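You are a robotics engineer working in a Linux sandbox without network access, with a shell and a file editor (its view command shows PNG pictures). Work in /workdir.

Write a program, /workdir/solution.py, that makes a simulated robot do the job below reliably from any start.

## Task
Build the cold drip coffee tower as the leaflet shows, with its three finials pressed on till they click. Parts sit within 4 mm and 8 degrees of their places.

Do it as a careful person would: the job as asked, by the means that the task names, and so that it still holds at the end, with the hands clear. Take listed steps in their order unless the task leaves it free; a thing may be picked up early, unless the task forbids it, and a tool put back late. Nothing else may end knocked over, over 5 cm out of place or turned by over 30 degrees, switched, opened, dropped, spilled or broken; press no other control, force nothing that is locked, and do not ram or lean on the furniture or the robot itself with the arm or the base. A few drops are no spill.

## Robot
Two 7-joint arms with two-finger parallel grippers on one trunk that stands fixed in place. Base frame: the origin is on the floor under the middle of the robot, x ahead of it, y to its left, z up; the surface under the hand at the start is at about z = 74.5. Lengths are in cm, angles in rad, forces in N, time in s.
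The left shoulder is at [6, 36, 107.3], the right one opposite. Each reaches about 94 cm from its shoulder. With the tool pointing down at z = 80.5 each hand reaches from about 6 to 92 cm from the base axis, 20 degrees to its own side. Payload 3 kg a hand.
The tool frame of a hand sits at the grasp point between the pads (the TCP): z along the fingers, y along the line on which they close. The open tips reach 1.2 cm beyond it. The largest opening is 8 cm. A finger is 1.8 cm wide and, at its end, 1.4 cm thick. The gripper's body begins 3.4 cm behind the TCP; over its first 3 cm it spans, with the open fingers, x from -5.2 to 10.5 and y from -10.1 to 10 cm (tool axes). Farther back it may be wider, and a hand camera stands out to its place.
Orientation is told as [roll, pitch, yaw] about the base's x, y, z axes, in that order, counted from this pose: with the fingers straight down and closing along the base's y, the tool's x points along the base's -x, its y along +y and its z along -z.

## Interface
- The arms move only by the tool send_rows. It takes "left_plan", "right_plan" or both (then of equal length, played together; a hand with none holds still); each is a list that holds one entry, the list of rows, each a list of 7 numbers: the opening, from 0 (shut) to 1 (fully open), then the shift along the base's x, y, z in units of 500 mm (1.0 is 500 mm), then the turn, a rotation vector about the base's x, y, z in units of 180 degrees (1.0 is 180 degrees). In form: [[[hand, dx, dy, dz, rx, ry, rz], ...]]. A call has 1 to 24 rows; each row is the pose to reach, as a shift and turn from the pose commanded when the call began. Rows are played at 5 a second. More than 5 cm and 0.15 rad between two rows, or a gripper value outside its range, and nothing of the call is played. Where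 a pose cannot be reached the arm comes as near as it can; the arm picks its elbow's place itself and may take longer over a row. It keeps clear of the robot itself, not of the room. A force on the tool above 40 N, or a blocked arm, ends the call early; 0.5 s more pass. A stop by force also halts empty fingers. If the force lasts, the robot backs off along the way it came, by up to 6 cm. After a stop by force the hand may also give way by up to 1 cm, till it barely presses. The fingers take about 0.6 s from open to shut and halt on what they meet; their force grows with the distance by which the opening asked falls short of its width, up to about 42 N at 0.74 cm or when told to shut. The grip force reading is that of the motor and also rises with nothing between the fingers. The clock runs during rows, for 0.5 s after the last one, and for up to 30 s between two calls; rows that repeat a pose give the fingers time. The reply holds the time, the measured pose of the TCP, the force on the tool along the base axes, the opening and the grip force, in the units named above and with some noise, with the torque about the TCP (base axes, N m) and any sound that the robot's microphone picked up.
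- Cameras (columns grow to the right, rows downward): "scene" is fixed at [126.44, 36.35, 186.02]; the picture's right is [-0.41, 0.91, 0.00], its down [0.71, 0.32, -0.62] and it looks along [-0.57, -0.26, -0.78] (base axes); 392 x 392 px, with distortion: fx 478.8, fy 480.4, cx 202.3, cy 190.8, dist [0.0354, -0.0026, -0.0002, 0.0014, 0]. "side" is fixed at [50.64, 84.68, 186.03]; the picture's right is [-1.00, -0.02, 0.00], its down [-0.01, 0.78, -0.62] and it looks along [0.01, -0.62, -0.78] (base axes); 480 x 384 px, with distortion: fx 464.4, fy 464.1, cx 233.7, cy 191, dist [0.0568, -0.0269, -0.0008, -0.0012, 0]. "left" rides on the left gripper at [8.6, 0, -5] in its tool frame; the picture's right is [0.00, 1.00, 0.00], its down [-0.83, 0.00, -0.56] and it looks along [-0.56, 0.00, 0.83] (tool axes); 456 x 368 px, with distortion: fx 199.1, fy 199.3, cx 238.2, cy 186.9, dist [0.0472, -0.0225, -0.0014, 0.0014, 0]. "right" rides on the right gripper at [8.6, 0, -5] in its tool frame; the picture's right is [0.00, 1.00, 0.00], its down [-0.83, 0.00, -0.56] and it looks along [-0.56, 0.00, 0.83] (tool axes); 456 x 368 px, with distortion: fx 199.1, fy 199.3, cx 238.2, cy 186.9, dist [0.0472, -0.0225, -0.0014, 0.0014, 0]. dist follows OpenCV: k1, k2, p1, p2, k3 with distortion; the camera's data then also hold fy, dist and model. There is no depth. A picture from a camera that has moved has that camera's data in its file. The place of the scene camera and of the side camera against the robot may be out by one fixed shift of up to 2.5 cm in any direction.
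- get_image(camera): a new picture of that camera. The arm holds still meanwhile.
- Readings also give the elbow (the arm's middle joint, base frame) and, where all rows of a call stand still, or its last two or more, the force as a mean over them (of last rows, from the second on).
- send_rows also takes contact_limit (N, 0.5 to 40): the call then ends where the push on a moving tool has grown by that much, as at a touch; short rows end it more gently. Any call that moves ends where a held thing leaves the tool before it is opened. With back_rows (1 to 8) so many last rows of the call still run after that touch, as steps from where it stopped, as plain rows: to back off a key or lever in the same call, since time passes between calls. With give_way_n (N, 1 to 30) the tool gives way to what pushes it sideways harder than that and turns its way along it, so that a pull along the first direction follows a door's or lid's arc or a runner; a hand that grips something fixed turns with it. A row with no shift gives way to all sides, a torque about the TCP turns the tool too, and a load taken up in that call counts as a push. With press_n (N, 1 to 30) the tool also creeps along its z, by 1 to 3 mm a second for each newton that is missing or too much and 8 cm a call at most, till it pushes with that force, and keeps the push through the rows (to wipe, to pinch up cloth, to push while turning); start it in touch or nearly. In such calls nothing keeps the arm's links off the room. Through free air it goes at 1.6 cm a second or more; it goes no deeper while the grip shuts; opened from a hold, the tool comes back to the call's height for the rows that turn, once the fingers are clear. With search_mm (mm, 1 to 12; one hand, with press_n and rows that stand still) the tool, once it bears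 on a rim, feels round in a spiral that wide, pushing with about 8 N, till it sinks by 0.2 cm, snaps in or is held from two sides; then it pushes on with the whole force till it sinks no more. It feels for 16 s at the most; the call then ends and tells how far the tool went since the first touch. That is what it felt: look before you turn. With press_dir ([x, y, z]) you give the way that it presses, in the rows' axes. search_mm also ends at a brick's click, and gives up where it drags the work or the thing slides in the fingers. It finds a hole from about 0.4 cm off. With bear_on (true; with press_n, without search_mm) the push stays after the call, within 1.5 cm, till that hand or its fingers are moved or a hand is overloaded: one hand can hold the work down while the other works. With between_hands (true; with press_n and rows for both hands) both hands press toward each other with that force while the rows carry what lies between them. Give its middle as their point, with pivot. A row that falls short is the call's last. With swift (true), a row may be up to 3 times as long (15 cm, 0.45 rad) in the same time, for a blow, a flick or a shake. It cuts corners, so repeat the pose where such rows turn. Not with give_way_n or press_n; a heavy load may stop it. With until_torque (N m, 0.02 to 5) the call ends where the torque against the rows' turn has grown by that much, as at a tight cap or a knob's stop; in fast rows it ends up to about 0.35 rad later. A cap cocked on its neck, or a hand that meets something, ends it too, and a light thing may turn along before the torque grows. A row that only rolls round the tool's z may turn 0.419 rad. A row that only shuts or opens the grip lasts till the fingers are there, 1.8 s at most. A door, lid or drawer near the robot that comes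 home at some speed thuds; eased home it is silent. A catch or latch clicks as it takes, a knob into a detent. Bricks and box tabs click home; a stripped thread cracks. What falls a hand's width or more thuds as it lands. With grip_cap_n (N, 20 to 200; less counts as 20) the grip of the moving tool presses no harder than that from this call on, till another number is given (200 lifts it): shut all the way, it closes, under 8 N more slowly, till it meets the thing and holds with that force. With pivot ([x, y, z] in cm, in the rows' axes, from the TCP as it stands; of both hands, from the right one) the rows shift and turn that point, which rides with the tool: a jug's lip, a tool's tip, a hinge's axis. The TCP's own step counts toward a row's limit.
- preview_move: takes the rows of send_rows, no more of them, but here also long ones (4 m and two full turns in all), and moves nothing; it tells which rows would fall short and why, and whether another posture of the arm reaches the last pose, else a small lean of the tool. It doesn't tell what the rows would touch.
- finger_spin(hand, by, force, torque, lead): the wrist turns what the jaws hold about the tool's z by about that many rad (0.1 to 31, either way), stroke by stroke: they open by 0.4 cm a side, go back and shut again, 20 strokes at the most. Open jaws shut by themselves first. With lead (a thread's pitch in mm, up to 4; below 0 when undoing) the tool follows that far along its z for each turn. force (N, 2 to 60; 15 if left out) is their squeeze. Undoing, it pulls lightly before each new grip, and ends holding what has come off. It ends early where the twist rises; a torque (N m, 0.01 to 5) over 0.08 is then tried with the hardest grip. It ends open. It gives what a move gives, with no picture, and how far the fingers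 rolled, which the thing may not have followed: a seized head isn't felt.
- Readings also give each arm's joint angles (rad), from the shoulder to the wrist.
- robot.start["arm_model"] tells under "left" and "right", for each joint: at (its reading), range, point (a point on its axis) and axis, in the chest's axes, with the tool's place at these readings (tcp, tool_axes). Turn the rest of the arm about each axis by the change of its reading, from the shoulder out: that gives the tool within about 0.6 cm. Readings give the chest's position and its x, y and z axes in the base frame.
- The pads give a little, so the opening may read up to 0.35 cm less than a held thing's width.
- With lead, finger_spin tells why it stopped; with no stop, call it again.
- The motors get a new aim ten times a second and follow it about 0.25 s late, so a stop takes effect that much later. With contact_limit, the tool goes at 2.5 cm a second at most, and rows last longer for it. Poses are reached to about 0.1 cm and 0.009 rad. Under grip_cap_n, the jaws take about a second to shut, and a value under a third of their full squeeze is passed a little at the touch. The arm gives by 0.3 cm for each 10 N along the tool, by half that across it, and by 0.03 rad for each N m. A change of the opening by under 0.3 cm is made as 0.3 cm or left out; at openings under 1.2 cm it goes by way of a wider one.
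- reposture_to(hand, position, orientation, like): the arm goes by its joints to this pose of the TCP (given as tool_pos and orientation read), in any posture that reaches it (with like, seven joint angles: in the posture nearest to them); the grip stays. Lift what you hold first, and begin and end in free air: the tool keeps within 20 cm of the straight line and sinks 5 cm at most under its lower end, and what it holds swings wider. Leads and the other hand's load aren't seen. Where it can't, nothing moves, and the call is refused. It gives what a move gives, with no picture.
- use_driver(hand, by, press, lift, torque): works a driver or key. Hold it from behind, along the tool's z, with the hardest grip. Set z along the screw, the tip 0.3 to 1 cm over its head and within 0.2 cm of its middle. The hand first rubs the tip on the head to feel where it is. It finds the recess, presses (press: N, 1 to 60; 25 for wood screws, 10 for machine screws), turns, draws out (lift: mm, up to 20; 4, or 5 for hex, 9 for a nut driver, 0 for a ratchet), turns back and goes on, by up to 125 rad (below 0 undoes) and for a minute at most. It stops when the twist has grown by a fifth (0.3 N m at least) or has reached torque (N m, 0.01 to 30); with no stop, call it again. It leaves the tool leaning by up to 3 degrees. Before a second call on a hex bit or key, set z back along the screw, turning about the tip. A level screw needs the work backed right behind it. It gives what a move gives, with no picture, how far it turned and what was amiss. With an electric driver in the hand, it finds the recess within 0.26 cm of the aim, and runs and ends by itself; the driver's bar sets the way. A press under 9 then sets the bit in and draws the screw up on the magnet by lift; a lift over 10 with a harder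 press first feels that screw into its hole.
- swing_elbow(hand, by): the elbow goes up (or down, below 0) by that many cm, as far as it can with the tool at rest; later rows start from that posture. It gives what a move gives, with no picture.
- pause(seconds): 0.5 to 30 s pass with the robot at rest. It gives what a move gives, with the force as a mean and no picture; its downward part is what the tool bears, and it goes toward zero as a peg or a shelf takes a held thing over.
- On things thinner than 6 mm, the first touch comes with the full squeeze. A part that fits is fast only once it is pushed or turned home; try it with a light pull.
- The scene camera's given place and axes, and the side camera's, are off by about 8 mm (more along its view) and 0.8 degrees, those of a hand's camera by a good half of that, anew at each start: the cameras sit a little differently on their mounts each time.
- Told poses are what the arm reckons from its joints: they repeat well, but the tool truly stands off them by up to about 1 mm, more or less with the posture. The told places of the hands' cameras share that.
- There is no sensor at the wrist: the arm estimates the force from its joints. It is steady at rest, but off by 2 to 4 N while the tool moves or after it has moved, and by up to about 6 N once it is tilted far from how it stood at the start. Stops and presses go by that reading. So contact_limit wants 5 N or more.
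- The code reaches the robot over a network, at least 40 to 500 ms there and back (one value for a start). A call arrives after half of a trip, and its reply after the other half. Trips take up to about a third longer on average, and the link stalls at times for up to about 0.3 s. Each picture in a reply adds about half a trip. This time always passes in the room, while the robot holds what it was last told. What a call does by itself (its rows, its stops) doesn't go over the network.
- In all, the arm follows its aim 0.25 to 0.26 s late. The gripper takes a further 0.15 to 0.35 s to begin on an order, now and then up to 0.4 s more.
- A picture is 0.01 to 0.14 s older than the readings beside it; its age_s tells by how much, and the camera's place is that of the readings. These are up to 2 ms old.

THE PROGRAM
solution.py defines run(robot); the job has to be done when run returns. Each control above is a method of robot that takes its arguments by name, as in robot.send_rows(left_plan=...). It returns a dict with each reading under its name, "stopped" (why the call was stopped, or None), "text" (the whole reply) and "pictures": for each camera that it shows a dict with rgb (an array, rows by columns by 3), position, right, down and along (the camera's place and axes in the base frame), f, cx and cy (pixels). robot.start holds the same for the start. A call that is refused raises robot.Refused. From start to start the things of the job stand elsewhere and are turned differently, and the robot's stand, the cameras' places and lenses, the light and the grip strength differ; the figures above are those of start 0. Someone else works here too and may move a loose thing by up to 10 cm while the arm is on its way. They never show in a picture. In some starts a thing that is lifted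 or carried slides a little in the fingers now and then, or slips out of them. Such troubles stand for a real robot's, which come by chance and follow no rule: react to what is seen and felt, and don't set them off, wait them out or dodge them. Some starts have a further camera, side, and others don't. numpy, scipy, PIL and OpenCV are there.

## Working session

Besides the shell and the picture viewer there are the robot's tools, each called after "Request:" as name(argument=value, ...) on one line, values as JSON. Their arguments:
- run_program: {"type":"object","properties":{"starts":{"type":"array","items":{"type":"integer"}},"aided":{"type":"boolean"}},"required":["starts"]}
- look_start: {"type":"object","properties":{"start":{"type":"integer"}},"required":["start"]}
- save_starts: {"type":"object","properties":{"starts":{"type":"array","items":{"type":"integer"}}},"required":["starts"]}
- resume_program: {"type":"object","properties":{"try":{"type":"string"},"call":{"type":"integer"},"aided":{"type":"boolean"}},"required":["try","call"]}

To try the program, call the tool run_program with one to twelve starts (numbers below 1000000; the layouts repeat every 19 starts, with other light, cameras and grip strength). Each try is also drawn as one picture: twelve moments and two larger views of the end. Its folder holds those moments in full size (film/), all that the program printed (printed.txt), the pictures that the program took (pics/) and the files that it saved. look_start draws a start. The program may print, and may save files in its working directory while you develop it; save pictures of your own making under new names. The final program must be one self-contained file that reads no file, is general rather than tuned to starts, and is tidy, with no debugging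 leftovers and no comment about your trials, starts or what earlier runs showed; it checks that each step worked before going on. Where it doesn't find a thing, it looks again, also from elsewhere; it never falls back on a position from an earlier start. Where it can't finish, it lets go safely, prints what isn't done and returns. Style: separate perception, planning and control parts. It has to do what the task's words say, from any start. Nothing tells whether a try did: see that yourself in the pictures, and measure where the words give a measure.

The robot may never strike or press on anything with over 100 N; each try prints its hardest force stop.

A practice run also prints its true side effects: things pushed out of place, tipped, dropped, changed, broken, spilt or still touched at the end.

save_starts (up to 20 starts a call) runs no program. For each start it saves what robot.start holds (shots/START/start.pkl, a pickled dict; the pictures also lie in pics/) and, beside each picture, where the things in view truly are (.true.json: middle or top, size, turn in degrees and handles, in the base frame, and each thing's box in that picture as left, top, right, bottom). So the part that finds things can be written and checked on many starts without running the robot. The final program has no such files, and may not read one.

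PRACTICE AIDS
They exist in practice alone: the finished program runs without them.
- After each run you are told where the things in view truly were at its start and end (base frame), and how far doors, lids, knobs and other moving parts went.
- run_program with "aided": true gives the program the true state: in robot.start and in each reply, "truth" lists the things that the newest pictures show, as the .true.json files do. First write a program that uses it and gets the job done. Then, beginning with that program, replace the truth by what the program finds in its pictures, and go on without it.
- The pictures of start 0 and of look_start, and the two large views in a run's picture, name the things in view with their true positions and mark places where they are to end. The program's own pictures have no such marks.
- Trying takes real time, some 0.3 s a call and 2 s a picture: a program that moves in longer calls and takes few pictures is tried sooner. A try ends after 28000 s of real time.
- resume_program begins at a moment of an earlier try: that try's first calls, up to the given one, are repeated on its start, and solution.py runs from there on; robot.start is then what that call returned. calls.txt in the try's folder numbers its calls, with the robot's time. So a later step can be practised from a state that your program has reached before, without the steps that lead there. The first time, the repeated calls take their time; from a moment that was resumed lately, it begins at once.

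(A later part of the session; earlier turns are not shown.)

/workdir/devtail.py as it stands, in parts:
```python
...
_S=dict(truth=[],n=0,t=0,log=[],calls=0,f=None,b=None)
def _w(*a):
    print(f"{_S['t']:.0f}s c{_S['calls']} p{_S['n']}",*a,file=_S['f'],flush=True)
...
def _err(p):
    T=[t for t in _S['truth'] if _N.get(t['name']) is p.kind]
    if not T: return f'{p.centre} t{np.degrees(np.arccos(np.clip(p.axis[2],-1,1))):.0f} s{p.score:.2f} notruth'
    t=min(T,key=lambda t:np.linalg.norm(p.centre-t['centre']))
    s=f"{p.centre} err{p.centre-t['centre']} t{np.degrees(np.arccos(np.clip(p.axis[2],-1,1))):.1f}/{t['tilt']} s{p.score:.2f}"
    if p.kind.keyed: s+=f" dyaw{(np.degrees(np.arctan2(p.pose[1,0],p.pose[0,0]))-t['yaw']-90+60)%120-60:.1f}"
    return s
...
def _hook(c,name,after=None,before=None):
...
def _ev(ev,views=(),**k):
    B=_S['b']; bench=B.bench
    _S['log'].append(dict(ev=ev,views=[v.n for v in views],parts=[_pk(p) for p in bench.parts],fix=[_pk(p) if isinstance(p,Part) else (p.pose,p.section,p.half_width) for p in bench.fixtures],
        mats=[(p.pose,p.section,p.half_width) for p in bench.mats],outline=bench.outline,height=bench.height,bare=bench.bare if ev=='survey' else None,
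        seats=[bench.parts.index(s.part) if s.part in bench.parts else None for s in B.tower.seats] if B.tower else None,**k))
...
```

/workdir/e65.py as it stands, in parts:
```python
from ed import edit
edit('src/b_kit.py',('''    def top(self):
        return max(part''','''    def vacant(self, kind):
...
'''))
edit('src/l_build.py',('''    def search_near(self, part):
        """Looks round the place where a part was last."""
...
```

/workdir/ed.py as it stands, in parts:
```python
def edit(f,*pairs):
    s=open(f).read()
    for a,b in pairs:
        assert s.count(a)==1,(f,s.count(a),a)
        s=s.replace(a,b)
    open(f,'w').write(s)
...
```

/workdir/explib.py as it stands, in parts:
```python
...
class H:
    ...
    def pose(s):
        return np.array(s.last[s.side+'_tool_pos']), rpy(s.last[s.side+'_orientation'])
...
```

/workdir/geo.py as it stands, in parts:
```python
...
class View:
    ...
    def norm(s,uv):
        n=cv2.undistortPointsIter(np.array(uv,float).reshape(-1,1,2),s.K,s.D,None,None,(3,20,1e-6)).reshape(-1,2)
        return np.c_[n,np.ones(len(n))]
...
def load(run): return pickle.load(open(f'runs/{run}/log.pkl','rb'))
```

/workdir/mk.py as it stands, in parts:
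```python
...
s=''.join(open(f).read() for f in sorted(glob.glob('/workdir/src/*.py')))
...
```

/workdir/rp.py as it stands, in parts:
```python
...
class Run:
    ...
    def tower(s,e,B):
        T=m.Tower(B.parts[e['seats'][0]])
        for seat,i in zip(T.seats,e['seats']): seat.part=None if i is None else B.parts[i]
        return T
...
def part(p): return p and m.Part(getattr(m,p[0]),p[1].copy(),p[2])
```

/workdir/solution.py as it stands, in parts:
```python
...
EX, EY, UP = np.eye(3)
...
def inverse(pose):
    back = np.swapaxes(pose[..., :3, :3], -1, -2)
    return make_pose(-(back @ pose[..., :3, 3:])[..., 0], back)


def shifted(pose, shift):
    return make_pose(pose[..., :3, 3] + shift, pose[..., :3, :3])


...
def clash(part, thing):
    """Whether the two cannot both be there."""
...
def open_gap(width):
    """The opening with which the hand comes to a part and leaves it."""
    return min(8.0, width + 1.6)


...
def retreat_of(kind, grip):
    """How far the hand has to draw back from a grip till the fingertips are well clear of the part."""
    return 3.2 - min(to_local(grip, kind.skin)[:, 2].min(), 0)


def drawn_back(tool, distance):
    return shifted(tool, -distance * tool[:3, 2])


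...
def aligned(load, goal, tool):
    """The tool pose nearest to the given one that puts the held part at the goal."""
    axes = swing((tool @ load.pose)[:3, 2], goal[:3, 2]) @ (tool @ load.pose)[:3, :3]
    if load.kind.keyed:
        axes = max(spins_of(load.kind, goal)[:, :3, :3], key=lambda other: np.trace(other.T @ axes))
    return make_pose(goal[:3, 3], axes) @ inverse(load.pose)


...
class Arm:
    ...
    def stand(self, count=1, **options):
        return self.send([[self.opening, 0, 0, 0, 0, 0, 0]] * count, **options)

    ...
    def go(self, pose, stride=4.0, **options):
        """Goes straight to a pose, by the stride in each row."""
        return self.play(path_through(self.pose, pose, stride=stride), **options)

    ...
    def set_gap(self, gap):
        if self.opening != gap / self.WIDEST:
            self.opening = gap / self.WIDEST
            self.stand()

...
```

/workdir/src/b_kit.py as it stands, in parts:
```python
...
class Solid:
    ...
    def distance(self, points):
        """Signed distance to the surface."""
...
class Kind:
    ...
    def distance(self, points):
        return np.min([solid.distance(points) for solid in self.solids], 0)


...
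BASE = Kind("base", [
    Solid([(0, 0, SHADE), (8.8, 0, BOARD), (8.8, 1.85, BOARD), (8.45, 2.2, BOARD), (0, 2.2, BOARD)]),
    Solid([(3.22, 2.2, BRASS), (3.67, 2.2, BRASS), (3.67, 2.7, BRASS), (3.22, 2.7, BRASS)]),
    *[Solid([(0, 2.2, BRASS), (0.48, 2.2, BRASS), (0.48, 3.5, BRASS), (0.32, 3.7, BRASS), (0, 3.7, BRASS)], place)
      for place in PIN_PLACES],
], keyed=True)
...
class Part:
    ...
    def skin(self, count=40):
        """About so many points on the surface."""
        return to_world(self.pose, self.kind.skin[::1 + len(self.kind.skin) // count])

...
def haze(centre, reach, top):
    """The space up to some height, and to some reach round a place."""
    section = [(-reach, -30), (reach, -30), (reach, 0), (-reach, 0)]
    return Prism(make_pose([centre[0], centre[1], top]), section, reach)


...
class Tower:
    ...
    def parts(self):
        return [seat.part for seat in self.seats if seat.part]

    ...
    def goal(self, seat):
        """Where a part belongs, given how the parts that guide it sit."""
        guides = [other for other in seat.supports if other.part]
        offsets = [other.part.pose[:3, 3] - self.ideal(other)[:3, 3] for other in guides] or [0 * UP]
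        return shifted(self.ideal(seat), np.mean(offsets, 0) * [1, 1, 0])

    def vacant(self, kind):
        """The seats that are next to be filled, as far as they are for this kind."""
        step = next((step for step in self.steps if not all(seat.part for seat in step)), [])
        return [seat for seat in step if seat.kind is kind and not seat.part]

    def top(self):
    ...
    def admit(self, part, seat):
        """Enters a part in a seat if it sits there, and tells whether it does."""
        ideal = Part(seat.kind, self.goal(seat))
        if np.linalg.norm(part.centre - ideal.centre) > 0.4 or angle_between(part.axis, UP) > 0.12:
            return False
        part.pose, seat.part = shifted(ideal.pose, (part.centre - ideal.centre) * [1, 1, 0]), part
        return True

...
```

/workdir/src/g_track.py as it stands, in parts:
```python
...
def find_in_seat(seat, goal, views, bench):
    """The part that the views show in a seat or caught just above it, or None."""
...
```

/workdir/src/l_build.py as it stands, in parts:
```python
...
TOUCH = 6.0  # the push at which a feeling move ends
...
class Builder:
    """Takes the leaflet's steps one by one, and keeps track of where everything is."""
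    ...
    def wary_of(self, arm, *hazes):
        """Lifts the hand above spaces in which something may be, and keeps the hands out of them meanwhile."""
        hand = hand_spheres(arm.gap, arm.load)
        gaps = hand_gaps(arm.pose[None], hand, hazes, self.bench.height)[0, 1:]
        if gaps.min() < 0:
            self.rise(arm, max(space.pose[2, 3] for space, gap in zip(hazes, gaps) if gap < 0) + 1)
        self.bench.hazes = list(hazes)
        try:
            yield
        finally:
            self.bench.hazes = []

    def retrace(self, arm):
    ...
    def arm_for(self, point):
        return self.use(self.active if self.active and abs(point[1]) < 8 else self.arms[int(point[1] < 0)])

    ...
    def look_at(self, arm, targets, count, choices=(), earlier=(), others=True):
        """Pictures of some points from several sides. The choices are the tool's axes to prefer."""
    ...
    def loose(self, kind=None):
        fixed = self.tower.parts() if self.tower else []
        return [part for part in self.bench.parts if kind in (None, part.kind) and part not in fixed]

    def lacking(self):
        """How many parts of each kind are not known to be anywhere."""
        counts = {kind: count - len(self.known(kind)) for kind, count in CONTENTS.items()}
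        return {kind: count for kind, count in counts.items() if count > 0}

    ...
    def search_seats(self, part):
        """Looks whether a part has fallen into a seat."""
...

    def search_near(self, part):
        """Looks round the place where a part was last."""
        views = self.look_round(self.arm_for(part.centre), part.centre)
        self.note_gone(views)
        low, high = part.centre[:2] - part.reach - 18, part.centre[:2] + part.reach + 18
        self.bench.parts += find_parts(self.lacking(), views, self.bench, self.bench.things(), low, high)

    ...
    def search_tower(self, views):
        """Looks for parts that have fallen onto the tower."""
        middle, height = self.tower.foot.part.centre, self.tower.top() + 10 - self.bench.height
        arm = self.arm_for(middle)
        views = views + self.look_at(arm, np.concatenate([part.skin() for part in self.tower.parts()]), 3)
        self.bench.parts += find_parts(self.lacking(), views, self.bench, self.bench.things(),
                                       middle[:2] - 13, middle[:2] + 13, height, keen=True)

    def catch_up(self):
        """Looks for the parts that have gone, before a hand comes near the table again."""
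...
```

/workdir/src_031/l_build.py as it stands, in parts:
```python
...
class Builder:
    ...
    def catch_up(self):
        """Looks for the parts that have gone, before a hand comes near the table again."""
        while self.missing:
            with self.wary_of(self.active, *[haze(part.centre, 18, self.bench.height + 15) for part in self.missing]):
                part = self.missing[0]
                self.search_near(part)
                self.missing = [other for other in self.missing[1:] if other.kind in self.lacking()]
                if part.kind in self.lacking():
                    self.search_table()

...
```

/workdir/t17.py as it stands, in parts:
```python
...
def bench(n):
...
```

```bash
cd /workdir && cp src_031/l_build.py src/l_build.py && cat > e66.py <<'EOF'
from ed import edit
edit('src/b_kit.py',('''    def vacant(self, kind):
        """The seats that are next to be filled, as far as they are for this kind."""
        step = next((step for step in self.steps if not all(seat.part for seat in step)), [])
        return [seat for seat in step if seat.kind is kind and not seat.part]
''','''    def vacant(self):
        """The seats that are next to be filled."""
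        free = ([seat for seat in step if not seat.part] for step in self.steps)
        return next(filter(None, free), [])
'''))
edit('src/l_build.py',('''        self.bench.hazes = list(hazes)
        try:
            yield
        finally:
            self.bench.hazes = []
''','''        before, self.bench.hazes = self.bench.hazes, self.bench.hazes + list(hazes)
        try:
            yield
        finally:
            self.bench.hazes = before
'''),
('''    def search_near(self, part):
        """Looks round the place where a part was last."""
''','''    def search_seats(self, centre, reach):
        """Looks whether a part that is lacking has fallen into a seat within some reach of a place."""
        for seat in self.tower.vacant() if self.tower else []:
            ghost = Part(seat.kind, self.tower.goal(seat))
            if seat.kind not in self.lacking() or np.linalg.norm((ghost.centre - centre)[:2]) > reach:
                continue
            with self.wary_of(self.active, haze(ghost.centre, seat.kind.radius, ghost.skin(200)[:, 2].max() + 1)):
                views = self.look_at(self.arm_for(ghost.centre), ghost.skin(), 3)
            found = len(views) > 1 and find_in_seat(seat, ghost.pose, views, self.bench)
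            if found and not any(clash(found, other) for other in self.loose()):
                self.bench.parts.append(found)
                self.tower.admit(found, seat)

    def search_near(self, part):
        """Looks round the place where a part was last."""
'''),
('''                part = self.missing[0]
                self.search_near(part)
''','''                part = self.missing[0]
                self.search_seats(part.centre, 7)
                if part.kind in self.lacking():
                    self.search_near(part)
'''),
('''                                       middle[:2] - 13, middle[:2] + 13, height, keen=True)
''','''                                       middle[:2] - 13, middle[:2] + 13, height, keen=True)
        self.search_seats(middle, BASE.radius)
'''))
EOF
python e66.py && cat > seattail.py <<'EOF'

# DEV forced slips just over the seat
_SE=dict(rng=None,done=set())
_low=Builder.lower
def _low2(b,arm,goal,above):
    if _SE['rng'] is None: _SE['rng']=np.random.default_rng(int(abs(arm.robot.start['left_tool_pos'][0]*100+arm.robot.start['right_tool_pos'][1]*1000))+SEED_)
    g=_SE['rng']; k=arm.load.kind
    if b.tower.distance(goal[:3,3])<7 and (k,round(goal[2,3]/5)) not in _SE['done'] and g.uniform()<P_:
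        _SE['done'].add((k,round(goal[2,3]/5)))
        h=above if g.uniform()<.4 else g.uniform(0.3,above)
        off=np.r_[g.normal(size=2)*g.choice([0,0.15,0.3]),0] if h==above else 0*UP
        arm.go(shifted(aligned(arm.load,goal,arm.pose),h*UP+off),0.4,contact_limit=TOUCH)
        load,arm.load=arm.load,None
        _w('DROP',k.name,'h%.1f'%h,off,_err(Part(k,arm.pose@load.pose)))
        arm.set_gap(open_gap(max(arm.gap,arm.width))); arm.stand(3)
        arm.go(drawn_back(arm.pose,retreat_of(k,inverse(load.pose))),1.0); arm.set_gap(0)
        arm.load=load; arm.stand(2)
    return _low(b,arm,goal,above)
Builder.lower=_low2
_hook(globals(),'find_in_seat',before=lambda s,g,v,b:_ev('inseat',v,seat=_S['b'].tower.seats.index(s)),after=lambda r,s,g,v,b:_w('INSEAT',s.kind.name,len(v),_err(r) if r else 'NONE'))
EOF
echo "if 'seat' in sys.argv: open('/workdir/solution.py','w').write(s+open('/workdir/devtail.py').read()+open('/workdir/seattail.py').read().replace('P_:',sys.argv[2]+':').replace('SEED_',sys.argv[3]))" >> mk.py && python mk.py seat 0.7 1 && python -c "import solution" && python unused.py
```

```text
def run
def __post_init__
```

Request:
run_program(starts=[69,70,71,72,73,74], aided=true)

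```text
start 69: the program ran to its end; ended at 1281 s after 931 calls; force stops 0; side effects: none; picture: runs/032_start69/film.png
truly, at the start (base frame, cm): drip tower base middle [42.3, -4.4, 76.3], turned -179.0 degrees; drip carafe middle [50.7, 16.3, 79.3], turned 58.0 degrees; short tower post middle [57.2, 22.3, 81.8], turned -91.0 degrees; long tower post middle [57.8, -22.3, 82.4], turned -85.0 degrees; short tower post middle [57.1, 17.8, 81.8], turned -91.0 degrees; long tower post middle [58.2, -26.8, 82.4], turned -85.0 degrees; short tower post middle [57.0, 13.3, 81.8], turned -91.0 degrees; long tower post middle [58.6, -31.2, 82.4], turned -85.0 degrees; tower deck middle [40.8, 29.8, 77.1], turned -91.0 degrees; tower deck middle [42.9, -40.0, 77.1], turned -85.0 degrees; grounds glass middle [60.4, 36.7, 79.9], turned -47.0 degrees; filter stone middle [40.4, 16.8, 79.1], turned 32.0 degrees; water flask middle [60.2, -49.3, 80.4], turned -103.0 degrees; flask lid middle [49.6, -25.6, 77.0], turned -85.0 degrees; finial middle [30.7, -23.5, 75.5], turned 101.0 degrees; finial middle [39.8, -28.5, 76.5], turned -85.0 degrees
truly, at the end (base frame, cm): drip tower base middle [42.2, -4.5, 76.3], turned -178.0 degrees; drip carafe middle [42.2, -4.5, 80.5], turned 104.0 degrees; short tower post middle [42.4, -10.7, 83.0], turned -126.0 degrees; long tower post middle [36.8, -1.5, 94.9], turned -34.0 degrees; short tower post middle [47.6, -1.2, 83.0], turned -133.0 degrees; long tower post middle [42.4, -10.7, 94.9], turned -81.0 degrees; short tower post middle [36.8, -1.5, 83.0], turned 7.0 degrees; long tower post middle [47.6, -1.3, 95.0], turned -60.0 degrees; tower deck middle [42.3, -4.4, 100.6], turned 61.0 degrees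; tower deck middle [42.2, -4.5, 87.6], turned -59.0 degrees; grounds glass middle [42.2, -4.5, 89.8], turned -47.0 degrees; filter stone middle [42.3, -4.6, 92.0], turned 30.0 degrees; water flask middle [42.3, -4.4, 102.9], turned -98.0 degrees; flask lid middle [42.3, -4.4, 109.5], turned -79.0 degrees; finial middle [42.4, -10.7, 102.1], turned 3.0 degrees; finial middle [47.6, -1.3, 102.1], turned -84.0 degrees
Trying again: the carafe slipped out of the left hand
Trying again: the carafe slipped out of the right hand
Trying again: the short post slipped out of the left hand
Trying again: the grounds glass slipped out of the left hand
Trying again: the grounds glass slipped out of the left hand
Trying again: the grounds glass slipped out of the left hand
Trying again: the filter stone slipped out of the right hand
Trying again: the long post slipped out of the right hand
Trying again: the long post slipped out of the right hand
Trying again: the deck slipped out of the left hand
Trying again: the lid has been moved
The tower is built.

start 70: the program ran to its end; ended at 1193 s after 855 calls; force stops 0; side effects: none; picture: runs/032_start70/film.png
truly, at the start (base frame, cm): drip tower base middle [60.7, 8.8, 76.3], turned -103.0 degrees; drip carafe middle [67.1, 24.8, 79.3], turned -110.0 degrees; short tower post middle [75.4, 36.9, 81.8], turned -81.0 degrees; long tower post middle [73.0, -8.0, 82.4], turned -90.0 degrees; short tower post middle [76.1, 32.4, 81.8], turned -81.0 degrees; long tower post middle [73.0, -12.5, 82.4], turned -90.0 degrees; short tower post middle [76.8, 28.0, 81.8], turned -81.0 degrees; long tower post middle [73.0, -17.0, 82.4], turned -90.0 degrees; tower deck middle [58.0, 41.3, 77.1], turned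 -81.0 degrees; tower deck middle [56.5, -24.2, 77.1], turned -90.0 degrees; grounds glass middle [85.3, 46.5, 77.3], turned -80.0 degrees; filter stone middle [56.2, 27.2, 79.1], turned -81.0 degrees; water flask middle [75.3, -34.3, 80.4], turned -114.0 degrees; flask lid middle [64.5, -10.5, 77.0], turned -90.0 degrees; finial middle [57.0, -8.0, 76.5], turned -90.0 degrees; finial middle [54.5, -12.5, 76.5], turned -90.0 degrees
truly, at the end (base frame, cm): drip tower base middle [60.7, 8.8, 76.3], turned -103.0 degrees; drip carafe middle [60.7, 8.8, 80.5], turned -138.0 degrees; short tower post middle [66.8, 7.4, 83.0], turned -47.0 degrees; long tower post middle [66.8, 7.4, 94.9], turned -80.0 degrees; short tower post middle [56.5, 4.2, 83.0], turned -164.0 degrees; long tower post middle [56.5, 4.2, 94.9], turned -93.0 degrees; short tower post middle [58.9, 14.7, 83.0], turned -71.0 degrees; long tower post middle [58.9, 14.8, 94.9], turned -126.0 degrees; tower deck middle [60.7, 8.8, 100.6], turned -103.0 degrees; tower deck middle [60.8, 8.8, 87.6], turned -103.0 degrees; grounds glass middle [60.8, 8.7, 89.8], turned 77.0 degrees; filter stone middle [60.7, 8.7, 92.0], turned -80.0 degrees; water flask middle [60.8, 8.8, 102.9], turned -114.0 degrees; flask lid middle [60.8, 8.9, 109.5], turned -87.0 degrees; finial middle [56.5, 4.2, 102.1], turned -89.0 degrees; finial middle [58.9, 14.8, 102.1], turned -90.0 degrees
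Trying again: the carafe slipped out of the left hand
Trying again: the short post slipped out of the left hand
Trying again: the grounds glass slipped out of the left hand
Trying again: the filter stone slipped out of the left hand
Trying again: the long post slipped out of the right hand
Trying again: the long post slipped out of the right hand
Trying again: the deck slipped out of the left hand
Trying again: the finial slipped out of the right hand
Trying again: the lid slipped out of the right hand
st):
  File "solution.py", line 2896, in run
    try: _run(_R(robot))
         ~~~~^^^^^^^^^^^
  File "solution.py", line 2805, in run
    builder.build()
    ~~~~~~~~~~~~~^^
  File "solution.py", line 2786, in build
    if not self.persist(lambda: self.finished(seats), self.advance, 14 + 4 * len(step)):
           ~~~~~~~~~~~~^^^^^^^^^^^^^^^^^^^^^^^^^^^^^^^^^^^^^^^^^^^^^^^^^^^^^^^^^^^^^^^^
  File "solution.py", line 2716, in persist
    action()
    ~~~~~~^^
  File "solution.py", line 2753, in advance
    step = next(step for step in self.tower.steps if not self.finished(step))
StopIteration

start 71: the program ran to its end; ended at 1351 s after 900 calls; force stops 0; side effects: none; picture: runs/032_start71/film.png
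truly, at the start (base frame, cm): drip tower base middle [43.7, 2.7, 76.3], turned 178.0 degrees; drip carafe middle [49.5, 26.8, 79.3], turned -95.0 degrees; short tower post middle [61.6, 32.2, 81.8], turned -95.0 degrees; long tower post middle [58.0, -13.0, 82.4], turned -90.0 degrees; short tower post middle [61.1, 27.7, 81.8], turned -95.0 degrees; long tower post middle [58.0, -17.5, 82.4], turned -90.0 degrees; short tower post middle [60.7, 23.2, 81.8], turned -95.0 degrees; long tower post middle [58.0, -22.0, 82.4], turned -90.0 degrees; tower deck middle [45.8, 40.9, 77.1], turned -95.0 degrees; tower deck middle [41.5, -29.2, 77.1], turned -90.0 degrees; grounds glass middle [61.1, 43.3, 80.1], turned -95.0 degrees; filter stone middle [40.8, 24.3, 79.1], turned 76.0 degrees; water flask middle [71.1, -28.4, 77.5], turned 107.0 degrees; flask lid middle [49.5, -15.5, 77.0], turned -90.0 degrees; finial middle [53.5, -9.4, 75.5], turned 44.0 degrees; finial middle [42.4, -18.0, 76.5], turned 110.0 degrees
truly, at the end (base frame, cm): drip tower base middle [43.7, 2.7, 76.3], turned 178.0 degrees; drip carafe middle [43.7, 2.8, 80.5], turned -100.0 degrees; short tower post middle [43.5, -3.5, 83.0], turned -133.0 degrees; long tower post middle [43.5, -3.4, 94.9], turned -83.0 degrees; short tower post middle [49.2, 5.7, 83.0], turned -140.0 degrees; long tower post middle [49.2, 5.7, 94.9], turned -95.0 degrees; short tower post middle [38.4, 6.0, 83.0], turned -35.0 degrees; long tower post middle [38.4, 6.0, 94.9], turned -91.0 degrees; tower deck middle [43.7, 2.8, 100.6], turned -62.0 degrees; tower deck middle [43.7, 2.8, 87.6], turned 179.0 degrees; grounds glass middle [43.8, 2.8, 89.8], turned -117.0 degrees; filter stone middle [43.8, 2.9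, 92.0], turned 81.0 degrees; water flask middle [43.7, 2.9, 102.9], turned 165.0 degrees; flask lid middle [43.7, 3.0, 109.5], turned -87.0 degrees; finial middle [38.4, 6.0, 102.1], turned 43.0 degrees; finial middle [49.2, 5.7, 102.1], turned 109.0 degrees
Trying again: the carafe slipped out of the left hand
Trying again: the short post slipped out of the left hand
Trying again: the deck slipped out of the right hand
Trying again: the filter stone slipped out of the left hand
Trying again: the long post slipped out of the right hand
Trying again: the finial slipped out of the right hand
Trying again: the tower is not where it was
Trying again: the flask slipped out of the right hand
Trying again: the lid slipped out of the right hand
st):
  File "solution.py", line 2896, in run
    try: _run(_R(robot))
         ~~~~^^^^^^^^^^^
  File "solution.py", line 2805, in run
    builder.build()
    ~~~~~~~~~~~~~^^
  File "solution.py", line 2786, in build
    if not self.persist(lambda: self.finished(seats), self.advance, 14 + 4 * len(step)):
           ~~~~~~~~~~~~^^^^^^^^^^^^^^^^^^^^^^^^^^^^^^^^^^^^^^^^^^^^^^^^^^^^^^^^^^^^^^^^
  File "solution.py", line 2716, in persist
    action()
    ~~~~~~^^
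  File "solution.py", line 2753, in advance
    step = next(step for step in self.tower.steps if not self.finished(step))
StopIteration

start 72: the program ran to its end; ended at 2784 s after 1505 calls; force stops 0; side effects: none; picture: runs/032_start72/film.png
truly, at the start (base frame, cm): drip tower base middle [52.6, 9.2, 76.3], turned -103.0 degrees; drip carafe middle [56.4, 29.7, 79.3], turned 67.0 degrees; short tower post middle [65.2, 35.0, 81.8], turned -95.0 degrees; long tower post middle [63.0, -8.0, 82.4], turned -90.0 degrees; short tower post middle [64.8, 30.5, 81.8], turned -95.0 degrees; long tower post middle [63.0, -12.5, 82.4], turned -90.0 degrees; short tower post middle [64.4, 26.0, 81.8], turned -95.0 degrees; long tower post middle [63.0, -17.0, 82.4], turned -90.0 degrees; tower deck middle [49.4, 43.5, 77.1], turned -95.0 degrees; tower deck middle [46.5, -24.2, 77.1], turned -90.0 degrees; grounds glass middle [60.9, 55.3, 77.7], turned 154.0 degrees; filter stone middle [40.0, 29.9, 79.1], turned 146.0 degrees; water flask middle [63.3, -35.4, 80.4], turned 16.0 degrees; flask lid middle [54.5, -10.5, 77.0], turned -90.0 degrees; finial middle [58.5, -3.1, 75.5], turned -10.0 degrees; finial middle [44.4, -14.1, 76.5], turned -93.0 degrees
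truly, at the end (base frame, cm): drip tower base middle [52.6, 9.2, 76.3], turned -103.0 degrees; drip carafe middle [52.7, 9.2, 80.5], turned 49.0 degrees; short tower post middle [58.7, 7.8, 83.1], turned -56.0 degrees; long tower post middle [58.6, 7.8, 95.0], turned -92.0 degrees; short tower post middle [48.4, 4.6, 83.1], turned -175.0 degrees; long tower post middle [48.5, 4.7, 95.0], turned -89.0 degrees; short tower post middle [50.8, 15.1, 83.0], turned -76.0 degrees; long tower post middle [50.8, 15.1, 94.9], turned -87.0 degrees; tower deck middle [52.7, 9.1, 87.6], turned -103.0 degrees; tower deck middle [52.7, 9.2, 100.6], turned 137.0 degrees; grounds glass middle [52.8, 9.1, 89.8], turned 94.0 degrees; filter stone middle [52.7, 9.0, 92.0], turned 148.0 degrees; water flask middle [52.7, 9.2, 102.9], turned 20.0 degrees; flask lid middle [52.7, 9.2, 109.5], turned -93.0 degrees; finial middle [50.8, 15.1, 102.1], turned 118.0 degrees; finial middle [58.6, 7.8, 102.1], turned -107.0 degrees
Trying again: the carafe slipped out of the left hand
Trying again: the short post slipped out of the left hand
Trying again: the grounds glass slipped out of the left hand
Trying again: the filter stone slipped out of the left hand
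Trying again: the long post slipped out of the right hand
Trying again: the finial slipped out of the right hand
Trying again: the finial met something on its way down
Trying again: the finial met something on its way down
Trying again: the finial met something on its way down
Trying again: the finial met something on its way down
Trying again: the finial met something on its way down
Trying again: the finial met something on its way down
Trying again: the finial met something on its way down
Trying again: the finial met something on its way down
Trying again: the finial met something on its way down
Trying again: the finial met something on its way down
Trying again: the flask slipped out of the right hand
Trying again: the lid slipped out of the left hand
st):
  File "solution.py", line 2896, in run
    try: _run(_R(robot))
         ~~~~^^^^^^^^^^^
  File "solution.py", line 2805, in run
    builder.build()
    ~~~~~~~~~~~~~^^
  File "solution.py", line 2786, in build
    if not self.persist(lambda: self.finished(seats), self.advance, 14 + 4 * len(step)):
           ~~~~~~~~~~~~^^^^^^^^^^^^^^^^^^^^^^^^^^^^^^^^^^^^^^^^^^^^^^^^^^^^^^^^^^^^^^^^
  File "solution.py", line 2716, in persist
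    action()
    ~~~~~~^^
  File "solution.py", line 2753, in advance
    step = next(step for step in self.tower.steps if not self.finished(step))
StopIteration

start 73: the program ran to its end; ended at 1216 s after 864 calls; force stops 0; side effects: none; picture: runs/032_start73/film.png
truly, at the start (base frame, cm): drip tower base middle [57.2, 10.9, 76.3], turned -155.0 degrees; drip carafe middle [63.0, 30.7, 79.3], turned -135.0 degrees; short tower post middle [70.4, 37.7, 81.8], turned -88.0 degrees; long tower post middle [72.7, -8.5, 82.4], turned -91.0 degrees; short tower post middle [70.6, 33.2, 81.8], turned -88.0 degrees; long tower post middle [72.6, -13.0, 82.4], turned -91.0 degrees; short tower post middle [70.7, 28.7, 81.8], turned -88.0 degrees; long tower post middle [72.6, -17.5, 82.4], turned -91.0 degrees; tower deck middle [53.7, 44.3, 77.1], turned -88.0 degrees; tower deck middle [55.9, -24.4, 77.1], turned -91.0 degrees; grounds glass middle [77.1, 47.1, 77.8], turned -18.0 degrees; filter stone middle [46.9, 28.8, 79.1], turned 117.0 degrees; water flask middle [69.5, -34.5, 80.4], turned -115.0 degrees; flask lid middle [65.6, -11.0, 77.0], turned -173.0 degrees; finial middle [56.7, -8.2, 76.5], turned -91.0 degrees; finial middle [55.0, -12.3, 76.5], turned 84.0 degrees
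truly, at the end (base frame, cm): drip tower base middle [57.2, 10.9, 76.3], turned -155.0 degrees; drip carafe middle [57.2, 11.0, 80.5], turned -172.0 degrees; short tower post middle [51.0, 11.4, 83.0], turned -80.0 degrees; long tower post middle [51.0, 11.5, 94.9], turned -56.0 degrees; short tower post middle [60.7, 16.1, 83.0], turned -89.0 degrees; long tower post middle [59.9, 5.4, 94.9], turned -93.0 degrees; short tower post middle [59.9, 5.4, 83.0], turned -83.0 degrees; long tower post middle [60.7, 16.0, 94.9], turned -90.0 degrees; tower deck middle [57.2, 11.0, 100.6], turned -155.0 degrees; tower deck middle [57.3, 11.0, 87.6], turned 86.0 degrees; grounds glass middle [57.3, 10.9, 89.8], turned 20.0 degrees; filter stone middle [57.4, 11.0, 92.0], turned 118.0 degrees; water flask middle [57.2, 11.0, 102.9], turned -118.0 degrees; flask lid middle [57.1, 11.0, 109.5], turned -175.0 degrees; finial middle [59.9, 5.4, 102.1], turned -90.0 degrees; finial middle [51.0, 11.5, 102.1], turned 84.0 degrees
Trying again: the carafe slipped out of the left hand
Trying again: the short post slipped out of the left hand
Trying again: the deck slipped out of the right hand
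Trying again: the grounds glass slipped out of the left hand
Trying again: the filter stone slipped out of the left hand
Trying again: the long post slipped out of the right hand
Trying again: the deck slipped out of the left hand
Trying again: the finial slipped out of the right hand
Trying again: the finial slipped out of the left hand
Trying again: the lid slipped out of the right hand
st):
  File "solution.py", line 2896, in run
    try: _run(_R(robot))
         ~~~~^^^^^^^^^^^
  File "solution.py", line 2805, in run
    builder.build()
    ~~~~~~~~~~~~~^^
  File "solution.py", line 2786, in build
    if not self.persist(lambda: self.finished(seats), self.advance, 14 + 4 * len(step)):
           ~~~~~~~~~~~~^^^^^^^^^^^^^^^^^^^^^^^^^^^^^^^^^^^^^^^^^^^^^^^^^^^^^^^^^^^^^^^^
  File "solution.py", line 2716, in persist
    action()
    ~~~~~~^^
  File "solution.py", line 2753, in advance
    step = next(step for step in self.tower.steps if not self.finished(step))
StopIteration

start 74: the program ran to its end; ended at 1410 s after 998 calls; force stops 0; side effects: none; picture: runs/032_start74/film.png
truly, at the start (base frame, cm): drip tower base middle [57.5, 4.5, 76.3], turned -126.0 degrees; drip carafe middle [63.7, 23.3, 79.3], turned -58.0 degrees; short tower post middle [73.6, 32.7, 81.8], turned -90.0 degrees; long tower post middle [73.0, -13.0, 82.4], turned -90.0 degrees; short tower post middle [73.5, 28.2, 81.8], turned -90.0 degrees; long tower post middle [73.0, -17.5, 82.4], turned -90.0 degrees; short tower post middle [73.5, 23.7, 81.8], turned -90.0 degrees; long tower post middle [73.0, -22.0, 82.4], turned -90.0 degrees; tower deck middle [57.1, 39.9, 77.1], turned -90.0 degrees; tower deck middle [56.5, -29.2, 77.1], turned -90.0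 degrees; grounds glass middle [82.2, 49.2, 77.3], turned 119.0 degrees; filter stone middle [51.8, 24.4, 79.1], turned 92.0 degrees; water flask middle [76.7, -36.9, 80.4], turned 159.0 degrees; flask lid middle [64.5, -15.5, 77.0], turned -90.0 degrees; finial middle [58.2, -18.1, 76.5], turned -40.0 degrees; finial middle [52.9, -10.9, 76.5], turned 120.0 degrees
truly, at the end (base frame, cm): drip tower base middle [57.7, 5.1, 76.3], turned -128.0 degrees; drip carafe middle [57.7, 5.0, 80.5], turned -54.0 degrees; short tower post middle [52.0, 2.7, 83.0], turned -41.0 degrees; long tower post middle [62.7, 1.3, 94.9], turned -82.0 degrees; short tower post middle [62.7, 1.3, 83.0], turned 2.0 degrees; long tower post middle [52.0, 2.7, 94.9], turned -49.0 degrees; short tower post middle [58.5, 11.2, 83.0], turned -104.0 degrees; long tower post middle [58.5, 11.2, 94.9], turned -73.0 degrees; tower deck middle [57.8, 5.1, 100.6], turned -127.0 degrees; tower deck middle [57.7, 5.1, 87.6], turned -128.0 degrees; grounds glass middle [57.8, 5.1, 89.8], turned -30.0 degrees; filter stone middle [57.8, 5.0, 92.0], turned 81.0 degrees; water flask middle [57.8, 5.2, 102.9], turned 168.0 degrees; flask lid middle [57.8, 5.1, 109.5], turned -97.0 degrees; finial middle [52.0, 2.7, 102.1], turned -40.0 degrees; finial middle [62.7, 1.3, 102.1], turned 120.0 degrees
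Trying again: the short post slipped out of the left hand
Trying again: the deck slipped out of the right hand
Trying again: the grounds glass slipped out of the left hand
Trying again: the grounds glass is not where it was
Trying again: the filter stone slipped out of the left hand
Trying again: the long post slipped out of the right hand
Trying again: the long post slipped out of the right hand
Trying again: the finial slipped out of the right hand
Trying again: the flask slipped out of the right hand
The tower is built.
```

```bash
cd /workdir && grep -hE "DROP|INSEAT" runs/032_start*/dev.txt | cut -c1-170 | awk '{$2="";$3="";print}' | paste - - | cut -c1-260 | head -0; for s in 69 70 71 72 73 74; do echo == $s; grep -E "DROP|INSEAT" runs/032_start$s/dev.txt | sed -E 's/^[0-9]+s c[0-9]+ p[0-9]+ //; s/\[ *[0-9]{2}\.[0-9 .-]+\] err/err/' | cut -c1-90 | sed -E 's/DROP (.*) h([0-9.]+) (\[[^]]*\]).*/\nD \1 h\2 \3/' | tr '\n' '~' | sed 's/~~/\n/g; s/~/ -> /g'; echo; done
```

```text
== 69
 -> D carafe h1.2 [0. 0. 0.] -> INSEAT carafe 3 err[-0.05  0.04  0.  ] t0.1/0 s0.44
D short post h1.4 [0. 0. 0.] -> INSEAT short post 3 err[0.17 0.01 0.08] t0.1/0 s0.64
D grounds glass h0.9 [0. 0. 0.] -> INSEAT grounds glass 3 err[0.22 0.04 0.  ] t0.0/0 s0.57
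D filter stone h6.6 [ 0.15 -0.09  0.  ] -> INSEAT filter stone 3 err[-0.03  0.1  -0.03] t0.1/0 s0.42
D long post h1.3 [0. 0. 0.] -> INSEAT long post 3 err[-0.06  0.1   0.05] t0.2/0 s0.47
D deck h1.9 [0. 0. 0.] -> INSEAT deck 3 err[0.22 0.06 0.06] t0.2/0 s0.66 dyaw-0.4 -> 
== 70
 -> D carafe h1.2 [-0.07  0.05  0.  ] -> INSEAT carafe 3 err[0.01 0.09 0.11] t0.3/0 s0.46
D short post h1.3 [0. 0. 0.] -> INSEAT short post 3 err[0.07 0.14 0.15] t0.1/0 s0.57
D grounds glass h1.3 [0. 0. 0.] -> INSEAT grounds glass 3 err[0.01 0.12 0.08] t0.2/0 s0.51
D filter stone h5.5 [0. 0. 0.] -> INSEAT filter stone 3 err[0.07 0.13 0.11] t0.1/0 s0.50
D long post h0.4 [0. 0. 0.] -> INSEAT long post 3 err[ 0.03  0.02 -0.06] t0.0/0 s0.58
D deck h2.1 [0. 0. 0.] -> INSEAT deck 3 err[0.07 0.16 0.13] t0.0/0 s0.62 dyaw-0.3
D finial h1.4 [ 0. -0.  0.] -> INSEAT finial 3 err[ 0.03 -0.02 -0.05] t0.1/0 s0.46
D lid h1.5 [ 0.11 -0.04  0.  ] -> INSEAT lid 3 err[0.01 0.11 0.14] t0.2/0 s0.52 -> 
== 71
 -> D carafe h0.9 [0. 0. 0.] -> INSEAT carafe 3 err[-0.03 -0.13  0.1 ] t0.3/0 s0.49
D short post h0.6 [0. 0. 0.] -> INSEAT short post 3 err[-0.01 -0.09  0.13] t0.2/0 s0.60
D deck h2.1 [0. 0. 0.] -> INSEAT deck 3 err[-0.01  0.06 -0.02] t0.1/0 s0.64 dyaw-0.2
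D filter stone h4.3 [0. 0. 0.] -> INSEAT filter stone 3 err[-0.01 -0.1   0.14] t0.1/0 s0.57
D long post h2.1 [ 0.26 -0.06  0.  ] -> INSEAT long post 3 err[0.   0.11 0.02] t0.2/0 s0.57
D finial h1.4 [0. 0. 0.] -> INSEAT finial 3 err[-0.02  0.1  -0.08] t1.8/0 s0.47
D flask h4.7 [ 0.23 -0.9   0.  ] -> INSEAT flask 3 err[-0.03  0.05 -0.04] t0.3/0 s0.52
D lid h1.5 [ 0.11 -0.28  0.  ] -> INSEAT lid 3 err[-0.03  0.02 -0.01] t0.1/0 s0.56 -> 
== 72
 -> D carafe h1.2 [0. 0. 0.] -> INSEAT carafe 3 err[ 0.03 -0.2   0.05] t0.5/0 s0.48
D short post h0.9 [0. 0. 0.] -> INSEAT short post 3 err[ 0.06 -0.18  0.1 ] t0.1/0 s0.53
D grounds glass h1.5 [0. 0. 0.] -> INSEAT grounds glass 3 err[ 0.07 -0.17  0.04] t0.2/0 s0.59
D filter stone h6.6 [-0.22  0.12  0.  ] -> INSEAT filter stone 3 err[-0.   -0.15  0.11] t0.1/0 s0.54
D long post h2.1 [0. 0. 0.] -> INSEAT long post 3 err[0.11 0.08 0.01] t0.1/0 s0.67
D finial h1.4 [0.41 0.17 0.  ] -> INSEAT finial 3 NONE -> INSEAT finial 3 NONE -> INSEAT finial 3 NONE -> INSEAT finial 3 err[-0.02 -0.17  0.03] t1.1/1 s0.48
D flask h2.6 [0. 0. 0.] -> INSEAT flask 3 err[-0.02 -0.12  0.05] t0.2/0 s0.48
D lid h0.9 [0. 0. 0.] -> INSEAT lid 3 err[ 0.02 -0.11  0.09] t0.2/0 s0.51 -> 
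== 73
 -> D carafe h0.9 [0. 0. 0.] -> INSEAT carafe 3 err[-0.11  0.22  0.09] t0.3/0 s0.47
D short post h0.6 [0. 0. 0.] -> INSEAT short post 3 err[-0.12  0.26  0.14] t0.0/0 s0.62
D deck h1.2 [0. 0. 0.] -> INSEAT deck 3 err[-0.13  0.15  0.08] t0.1/0 s0.65 dyaw-0.1
D grounds glass h1.2 [0. 0. 0.] -> INSEAT grounds glass 3 err[-0.09  0.18  0.01] t0.0/0 s0.53
D filter stone h2.4 [0. 0. 0.] -> INSEAT filter stone 3 err[-0.09  0.22  0.1 ] t0.2/0 s0.52
D long post h1.3 [0. 0. 0.] -> INSEAT long post 3 err[-0.07  0.23  0.06] t0.2/0 s0.64
D deck h1.0 [0. 0. 0.] -> INSEAT deck 3 err[-0.07  0.14  0.09] t0.1/0 s0.68 dyaw-0.1
D finial h1.3 [0. 0. 0.] -> INSEAT finial 3 err[-0.02 -0.06 -0.04] t2.2/0 s0.46
D lid h1.5 [ 0. -0.  0.] -> INSEAT lid 3 err[-0.07  0.13  0.09] t0.2/0 s0.51 -> 
== 74
 -> D short post h2.1 [0. 0. 0.] -> INSEAT short post 3 err[0.22 0.06 0.1 ] t0.1/0 s0.67
D deck h2.4 [0. 0. 0.] -> INSEAT deck 3 err[-0.01  0.01 -0.03] t0.1/0 s0.65 dyaw-0.6
D grounds glass h0.6 [0. 0. 0.] -> INSEAT grounds glass 3 NONE -> INSEAT grounds glass 3 NONE
D filter stone h6.6 [0. 0. 0.] -> INSEAT filter stone 3 err[0.18 0.07 0.09] t0.1/0 s0.56
D long post h2.1 [-0.09 -0.01  0.  ] -> INSEAT long post 3 err[-0.11 -0.03  0.03] t0.1/0 s0.68
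D finial h1.0 [0. 0. 0.] -> INSEAT finial 3 err[-0.07 -0.03 -0.06] t0.9/0 s0.46
D flask h0.6 [0. 0. 0.] -> INSEAT flask 3 err[-0.09 -0.08 -0.07] t0.1/0 s0.57 -> 
```

```bash
cd /workdir && n=$(grep -n "DROP finial" runs/032_start72/dev.txt | head -1 | cut -d: -f1); sed -n "$((n-12)),$((n+75))p" runs/032_start72/dev.txt | cut -c1-200
```

```text
1013s c604 p164   left 0.06
1015s c605 p164     send_rows  ['heard: snap'] [48.59, 4.96, 104.29] [-1.1, -0.8, 30.1] 0.0
1029s c615 p167 inspect finial 3 [ 44.44 -14.01  76.48] err[ 0.04  0.09 -0.02] t0.0/0 s0.71 moved 0.1
1036s c619 p168   confirm [ 44.44 -14.01  76.49] err[ 0.04  0.09 -0.01] t0.0/0 s0.71
1036s c619 p168 inspect finial 4 [ 44.44 -14.01  76.49] err[ 0.04  0.09 -0.01] t0.0/0 s0.72 moved 0.0
1036s c619 p168 PICK finial right c5.2 seat lean 0 slant 0
1039s c621 p169   confirm [ 44.43 -14.01  76.51] err[0.03 0.09 0.01] t0.0/0 s0.71
1046s c624 p169   gap 1.85 q [ 0.51  0.22  0.01  2.58 -0.01  0.34 -0.78]
1063s c634 p172   load [0. 0. 0.] [0. 0. 0.] s0.61
1063s c634 p172   tower True 0.63 ['[58.64  7.88 94.9 ] err[ 0.04  0.08 -0.1 ] t0.0/0 s0.67']
1066s c636 p173   load [0. 0. 0.] [0. 0. 0.] s0.58
1066s c636 p173   tower True 0.63 ['[58.64  7.89 94.91] err[ 0.04  0.09 -0.09] t0.0/0 s0.67']
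1068s c637 p173 DROP finial h1.4 [0.41 0.17 0.  ] [ 58.99   8.02 103.58] err[ 0.39  0.22 -0.12] t0.0/1 s0.00
1075s c642 p173 MISHAP the finial slipped out of the right hand
1088s c653 p176 INSEAT finial 3 NONE
1096s c656 p176 REPOSTURE right
1104s c660 p177   elbow [-0.13  0.67  0.93  1.52 -0.55  1.24  0.61] [ 0.13  0.53  0.55  1.54 -0.29  1.17  0.47] [-0.02  0.01  0.01]
1116s c669 p180 search_near finial ['[ 78.95 -41.01  75.45] err[ 0.15  0.09 -0.05] t0.0/88 s0.00', '[ 48.43   4.8  102.14] err[-10.57  -3.1   -0.26] t0.0/29 s0.69']
1127s c677 p182   elbow [ 0.08 -0.6   0.61  2.51  0.41  1.24  0.45] [ 0.3  -0.53  0.42  2.52  0.29  1.2   0.55] [ 0.1   0.01 -0.03]
1174s c708 p191   elbow [ 0.03 -0.67  0.61  2.55  0.42  1.28  0.37] [ 0.29 -0.59  0.39  2.56  0.28  1.23  0.5 ] [ 0.02 -0.03 -0.02]
1220s c735 p199   elbow [-0.33 -0.56  0.89  2.41  0.47  1.14  0.21] [ 0.12 -0.39  0.49  2.43  0.2   1.06  0.42] [0.06 0.06 0.05]
1236s c750 p204 INSEAT finial 3 NONE
1246s c759 p207 INSEAT finial 3 NONE
1246s c759 p207 search_table {'finial': 2}
1246s c759 p207 BLOCKER finial None
1264s c770 p210 inspect finial 3 [ 78.95 -41.02  75.4 ] err[ 0.15  0.08 -0.1 ] t90.0/88 s0.64 moved 0.0
1278s c774 p211   confirm [ 78.95 -41.02  75.41] err[ 0.15  0.08 -0.09] t90.0/88 s0.64
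1278s c774 p211 inspect finial 4 [ 78.95 -41.02  75.41] err[ 0.15  0.08 -0.09] t90.0/88 s0.61 moved 0.0
1278s c774 p211 PICK finial right c10.7 seat lean 0 slant 90
1281s c776 p212   confirm [ 78.95 -41.02  75.44] err[ 0.15  0.08 -0.06] t90.0/88 s0.64
1288s c779 p212   gap 1.84 q [ 0.05  0.92 -0.15  1.37  0.16  0.86  1.93]
1308s c789 p215   load [0. 0. 0.] [-0. -0. -0.] s0.55
1308s c789 p215   tower True 0.62 ['[58.68  7.82 94.81] err[ 0.08  0.02 -0.09] t0.0/0 s0.67']
1311s c790 p215     send_rows stopped in row 5 (right hand): the force on the tool changed by as much as was asked; the  [] [58.87, 7.57, 104.75] [-2.6, -1.4, -2.7] 1.85
1312s c791 p215 MISHAP the finial met something on its way down
1314s c793 p216   load [0. 0. 0.] [-0. -0. -0.] s0.56
1314s c793 p216 PUTBACK False
1328s c797 p216 NOWAY right [ 33.05 -57.01 111.96] [ 43.36 -41.02  79.89] [ 0.    0.04 -1.  ] [-0.62 -0.69 -0.04  2.58 -0.02  1.25 -0.64]
1341s c800 p216 RETRACE True
1353s c804 p217   load [0. 0. 0.] [-0. -0. -0.] s0.57
1355s c806 p218   load [0. 0. 0.] [-0. -0. -0.] s0.66
1357s c807 p218   over [ 43.09 -41.01  76.69] err[ 0.29 -0.01 -0.01] t90.1/98 s0.66 lean 2
1359s c808 p218     send_rows stopped in row 8 (right hand): the force on the tool changed by as much as was asked; the  [] [43.35, -41.04, 75.92] [0.9, 1.6, 1.6] 1.84
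1359s c808 p218   left 0.02
1363s c810 p218 PUTBY finial [ 43.07 -41.01  75.5 ] [ 1. -0. -0.]
1373s c814 p218 REPOSTURE right
1373s c814 p218 BLOCKER finial None
1384s c823 p221 inspect finial 3 [ 43.31 -40.97  75.4 ] err[ 0.11  0.03 -0.  ] t114.4/113 s0.66 moved 0.3
1405s c827 p222   confirm [ 43.32 -40.97  75.39] err[ 0.12  0.03 -0.01] t114.0/113 s0.66
1405s c827 p222 inspect finial 4 [ 43.33 -40.97  75.38] err[ 0.13  0.03 -0.02] t113.7/113 s0.68 moved 0.0
1405s c827 p222 PICK finial right c12.4 seat lean 24 slant 89
1409s c829 p223   confirm [ 43.33 -40.97  75.39] err[ 0.13  0.03 -0.01] t113.5/113 s0.66
1415s c832 p223   gap 1.85 q [-1.2   0.62  1.03  2.38 -0.71  1.04 -2.75]
1416s c833 p223   elbow [-1.2   0.62  1.03  2.38 -0.71  1.04 -2.75] [-0.71  0.37  0.57  2.42 -0.34  0.88 -3.02] [ 0.03 -0.02 -0.02]
1439s c844 p226   load [0. 0. 0.] [ 0.  0. -0.] s0.59
1439s c844 p226   tower True 0.61 ['[58.71  7.8  94.82] err[ 0.11  0.   -0.08] t0.0/0 s0.67']
1441s c845 p226     send_rows stopped in row 5 (right hand): the force on the tool changed by as much as was asked; the  [] [59.14, 7.29, 104.45] [-3.7, -2.8, -1.1] 1.84
1443s c846 p226 MISHAP the finial met something on its way down
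1444s c848 p227   load [0. 0. 0.] [ 0.  0. -0.] s0.59
1444s c848 p227 PUTBACK False
1469s c856 p228   load [0. 0. 0.] [ 0.  0. -0.] s0.67
1472s c858 p229   load [0. 0. 0.] [ 0.  0. -0.] s0.75
1474s c859 p229   over [ 42.98 -40.97  76.71] err[0.08 0.03 0.11] t90.4/96 s0.75 lean 2
1476s c860 p229     send_rows stopped in row 8 (right hand): the force on the tool changed by as much as was asked; the  [] [43.0, -40.93, 76.31] [-1.2, 0.7, 2.1] 1.84
1476s c860 p229   left 0.02
1479s c862 p229 PUTBY finial [ 43.01 -40.99  75.5 ] [ 0.71  0.7  -0.01]
1485s c864 p229 BLOCKER finial None
1496s c873 p232 inspect finial 3 [ 43.2  -40.7   75.36] err[ 0.1   0.1  -0.04] t113.5/113 s0.67 moved 0.4
1514s c876 p233   confirm [ 43.21 -40.71  75.37] err[ 0.11  0.09 -0.03] t113.7/113 s0.67
1514s c876 p233 inspect finial 4 [ 43.2  -40.7   75.37] err[ 0.1   0.1  -0.03] t113.4/113 s0.65 moved 0.0
1514s c876 p233 PICK finial right c15.7 seat lean 24 slant 90
1517s c878 p234   confirm [ 43.21 -40.7   75.36] err[ 0.11  0.1  -0.04] t114.4/113 s0.67
1524s c881 p234   gap 1.85 q [-0.31  0.26  0.28  2.54 -0.57  0.73 -0.33]
1538s c886 p235   elbow [-0.08  1.23  0.88  0.95  0.7   1.68 -1.87] [ 0.08  1.11  0.49  0.92  1.02  1.81 -1.95] [-0.07  0.1   0.05]
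1545s c892 p237   load [0. 0. 0.] [-0. -0.  0.] s0.61
1545s c892 p237   tower True 0.48 ['[58.61  7.78 94.89] err[ 0.01 -0.02 -0.01] t0.0/0 s0.67']
1547s c893 p237     send_rows stopped in row 5 (right hand): the force on the tool changed by as much as was asked; the  [] [59.03, 7.27, 104.49] [-0.8, -2.4, -0.3] 1.85
1549s c894 p237 MISHAP the finial met something on its way down
1550s c896 p238   load [0. 0. 0.] [-0. -0.  0.] s0.57
1550s c896 p238 PUTBACK False
1572s c904 p239   load [0. 0. 0.] [-0. -0.  0.] s0.54
1575s c906 p240   load [0. 0. 0.] [-0. -0.  0.] s0.58
1577s c907 p240   over [ 42.97 -41.    76.72] err[-0.03  0.1   0.02] t90.3/90 s0.58 lean 3
1580s c908 p240     send_rows stopped in row 8 (right hand): the force on the tool changed by as much as was asked; the  [] [42.97, -40.96, 76.16] [-1.9, -0.1, 1.5] 1.85
1580s c908 p240   left -0.00
1583s c910 p240 PUTBY finial [ 43.02 -40.99  75.48] [ 0.  1. -0.]
1587s c912 p240 BLOCKER finial None
1599s c921 p243 inspect finial 3 [ 43.14 -41.15  75.42] err[ 0.14 -0.05 -0.08] t90.0/88 s0.75 moved 0.2
```

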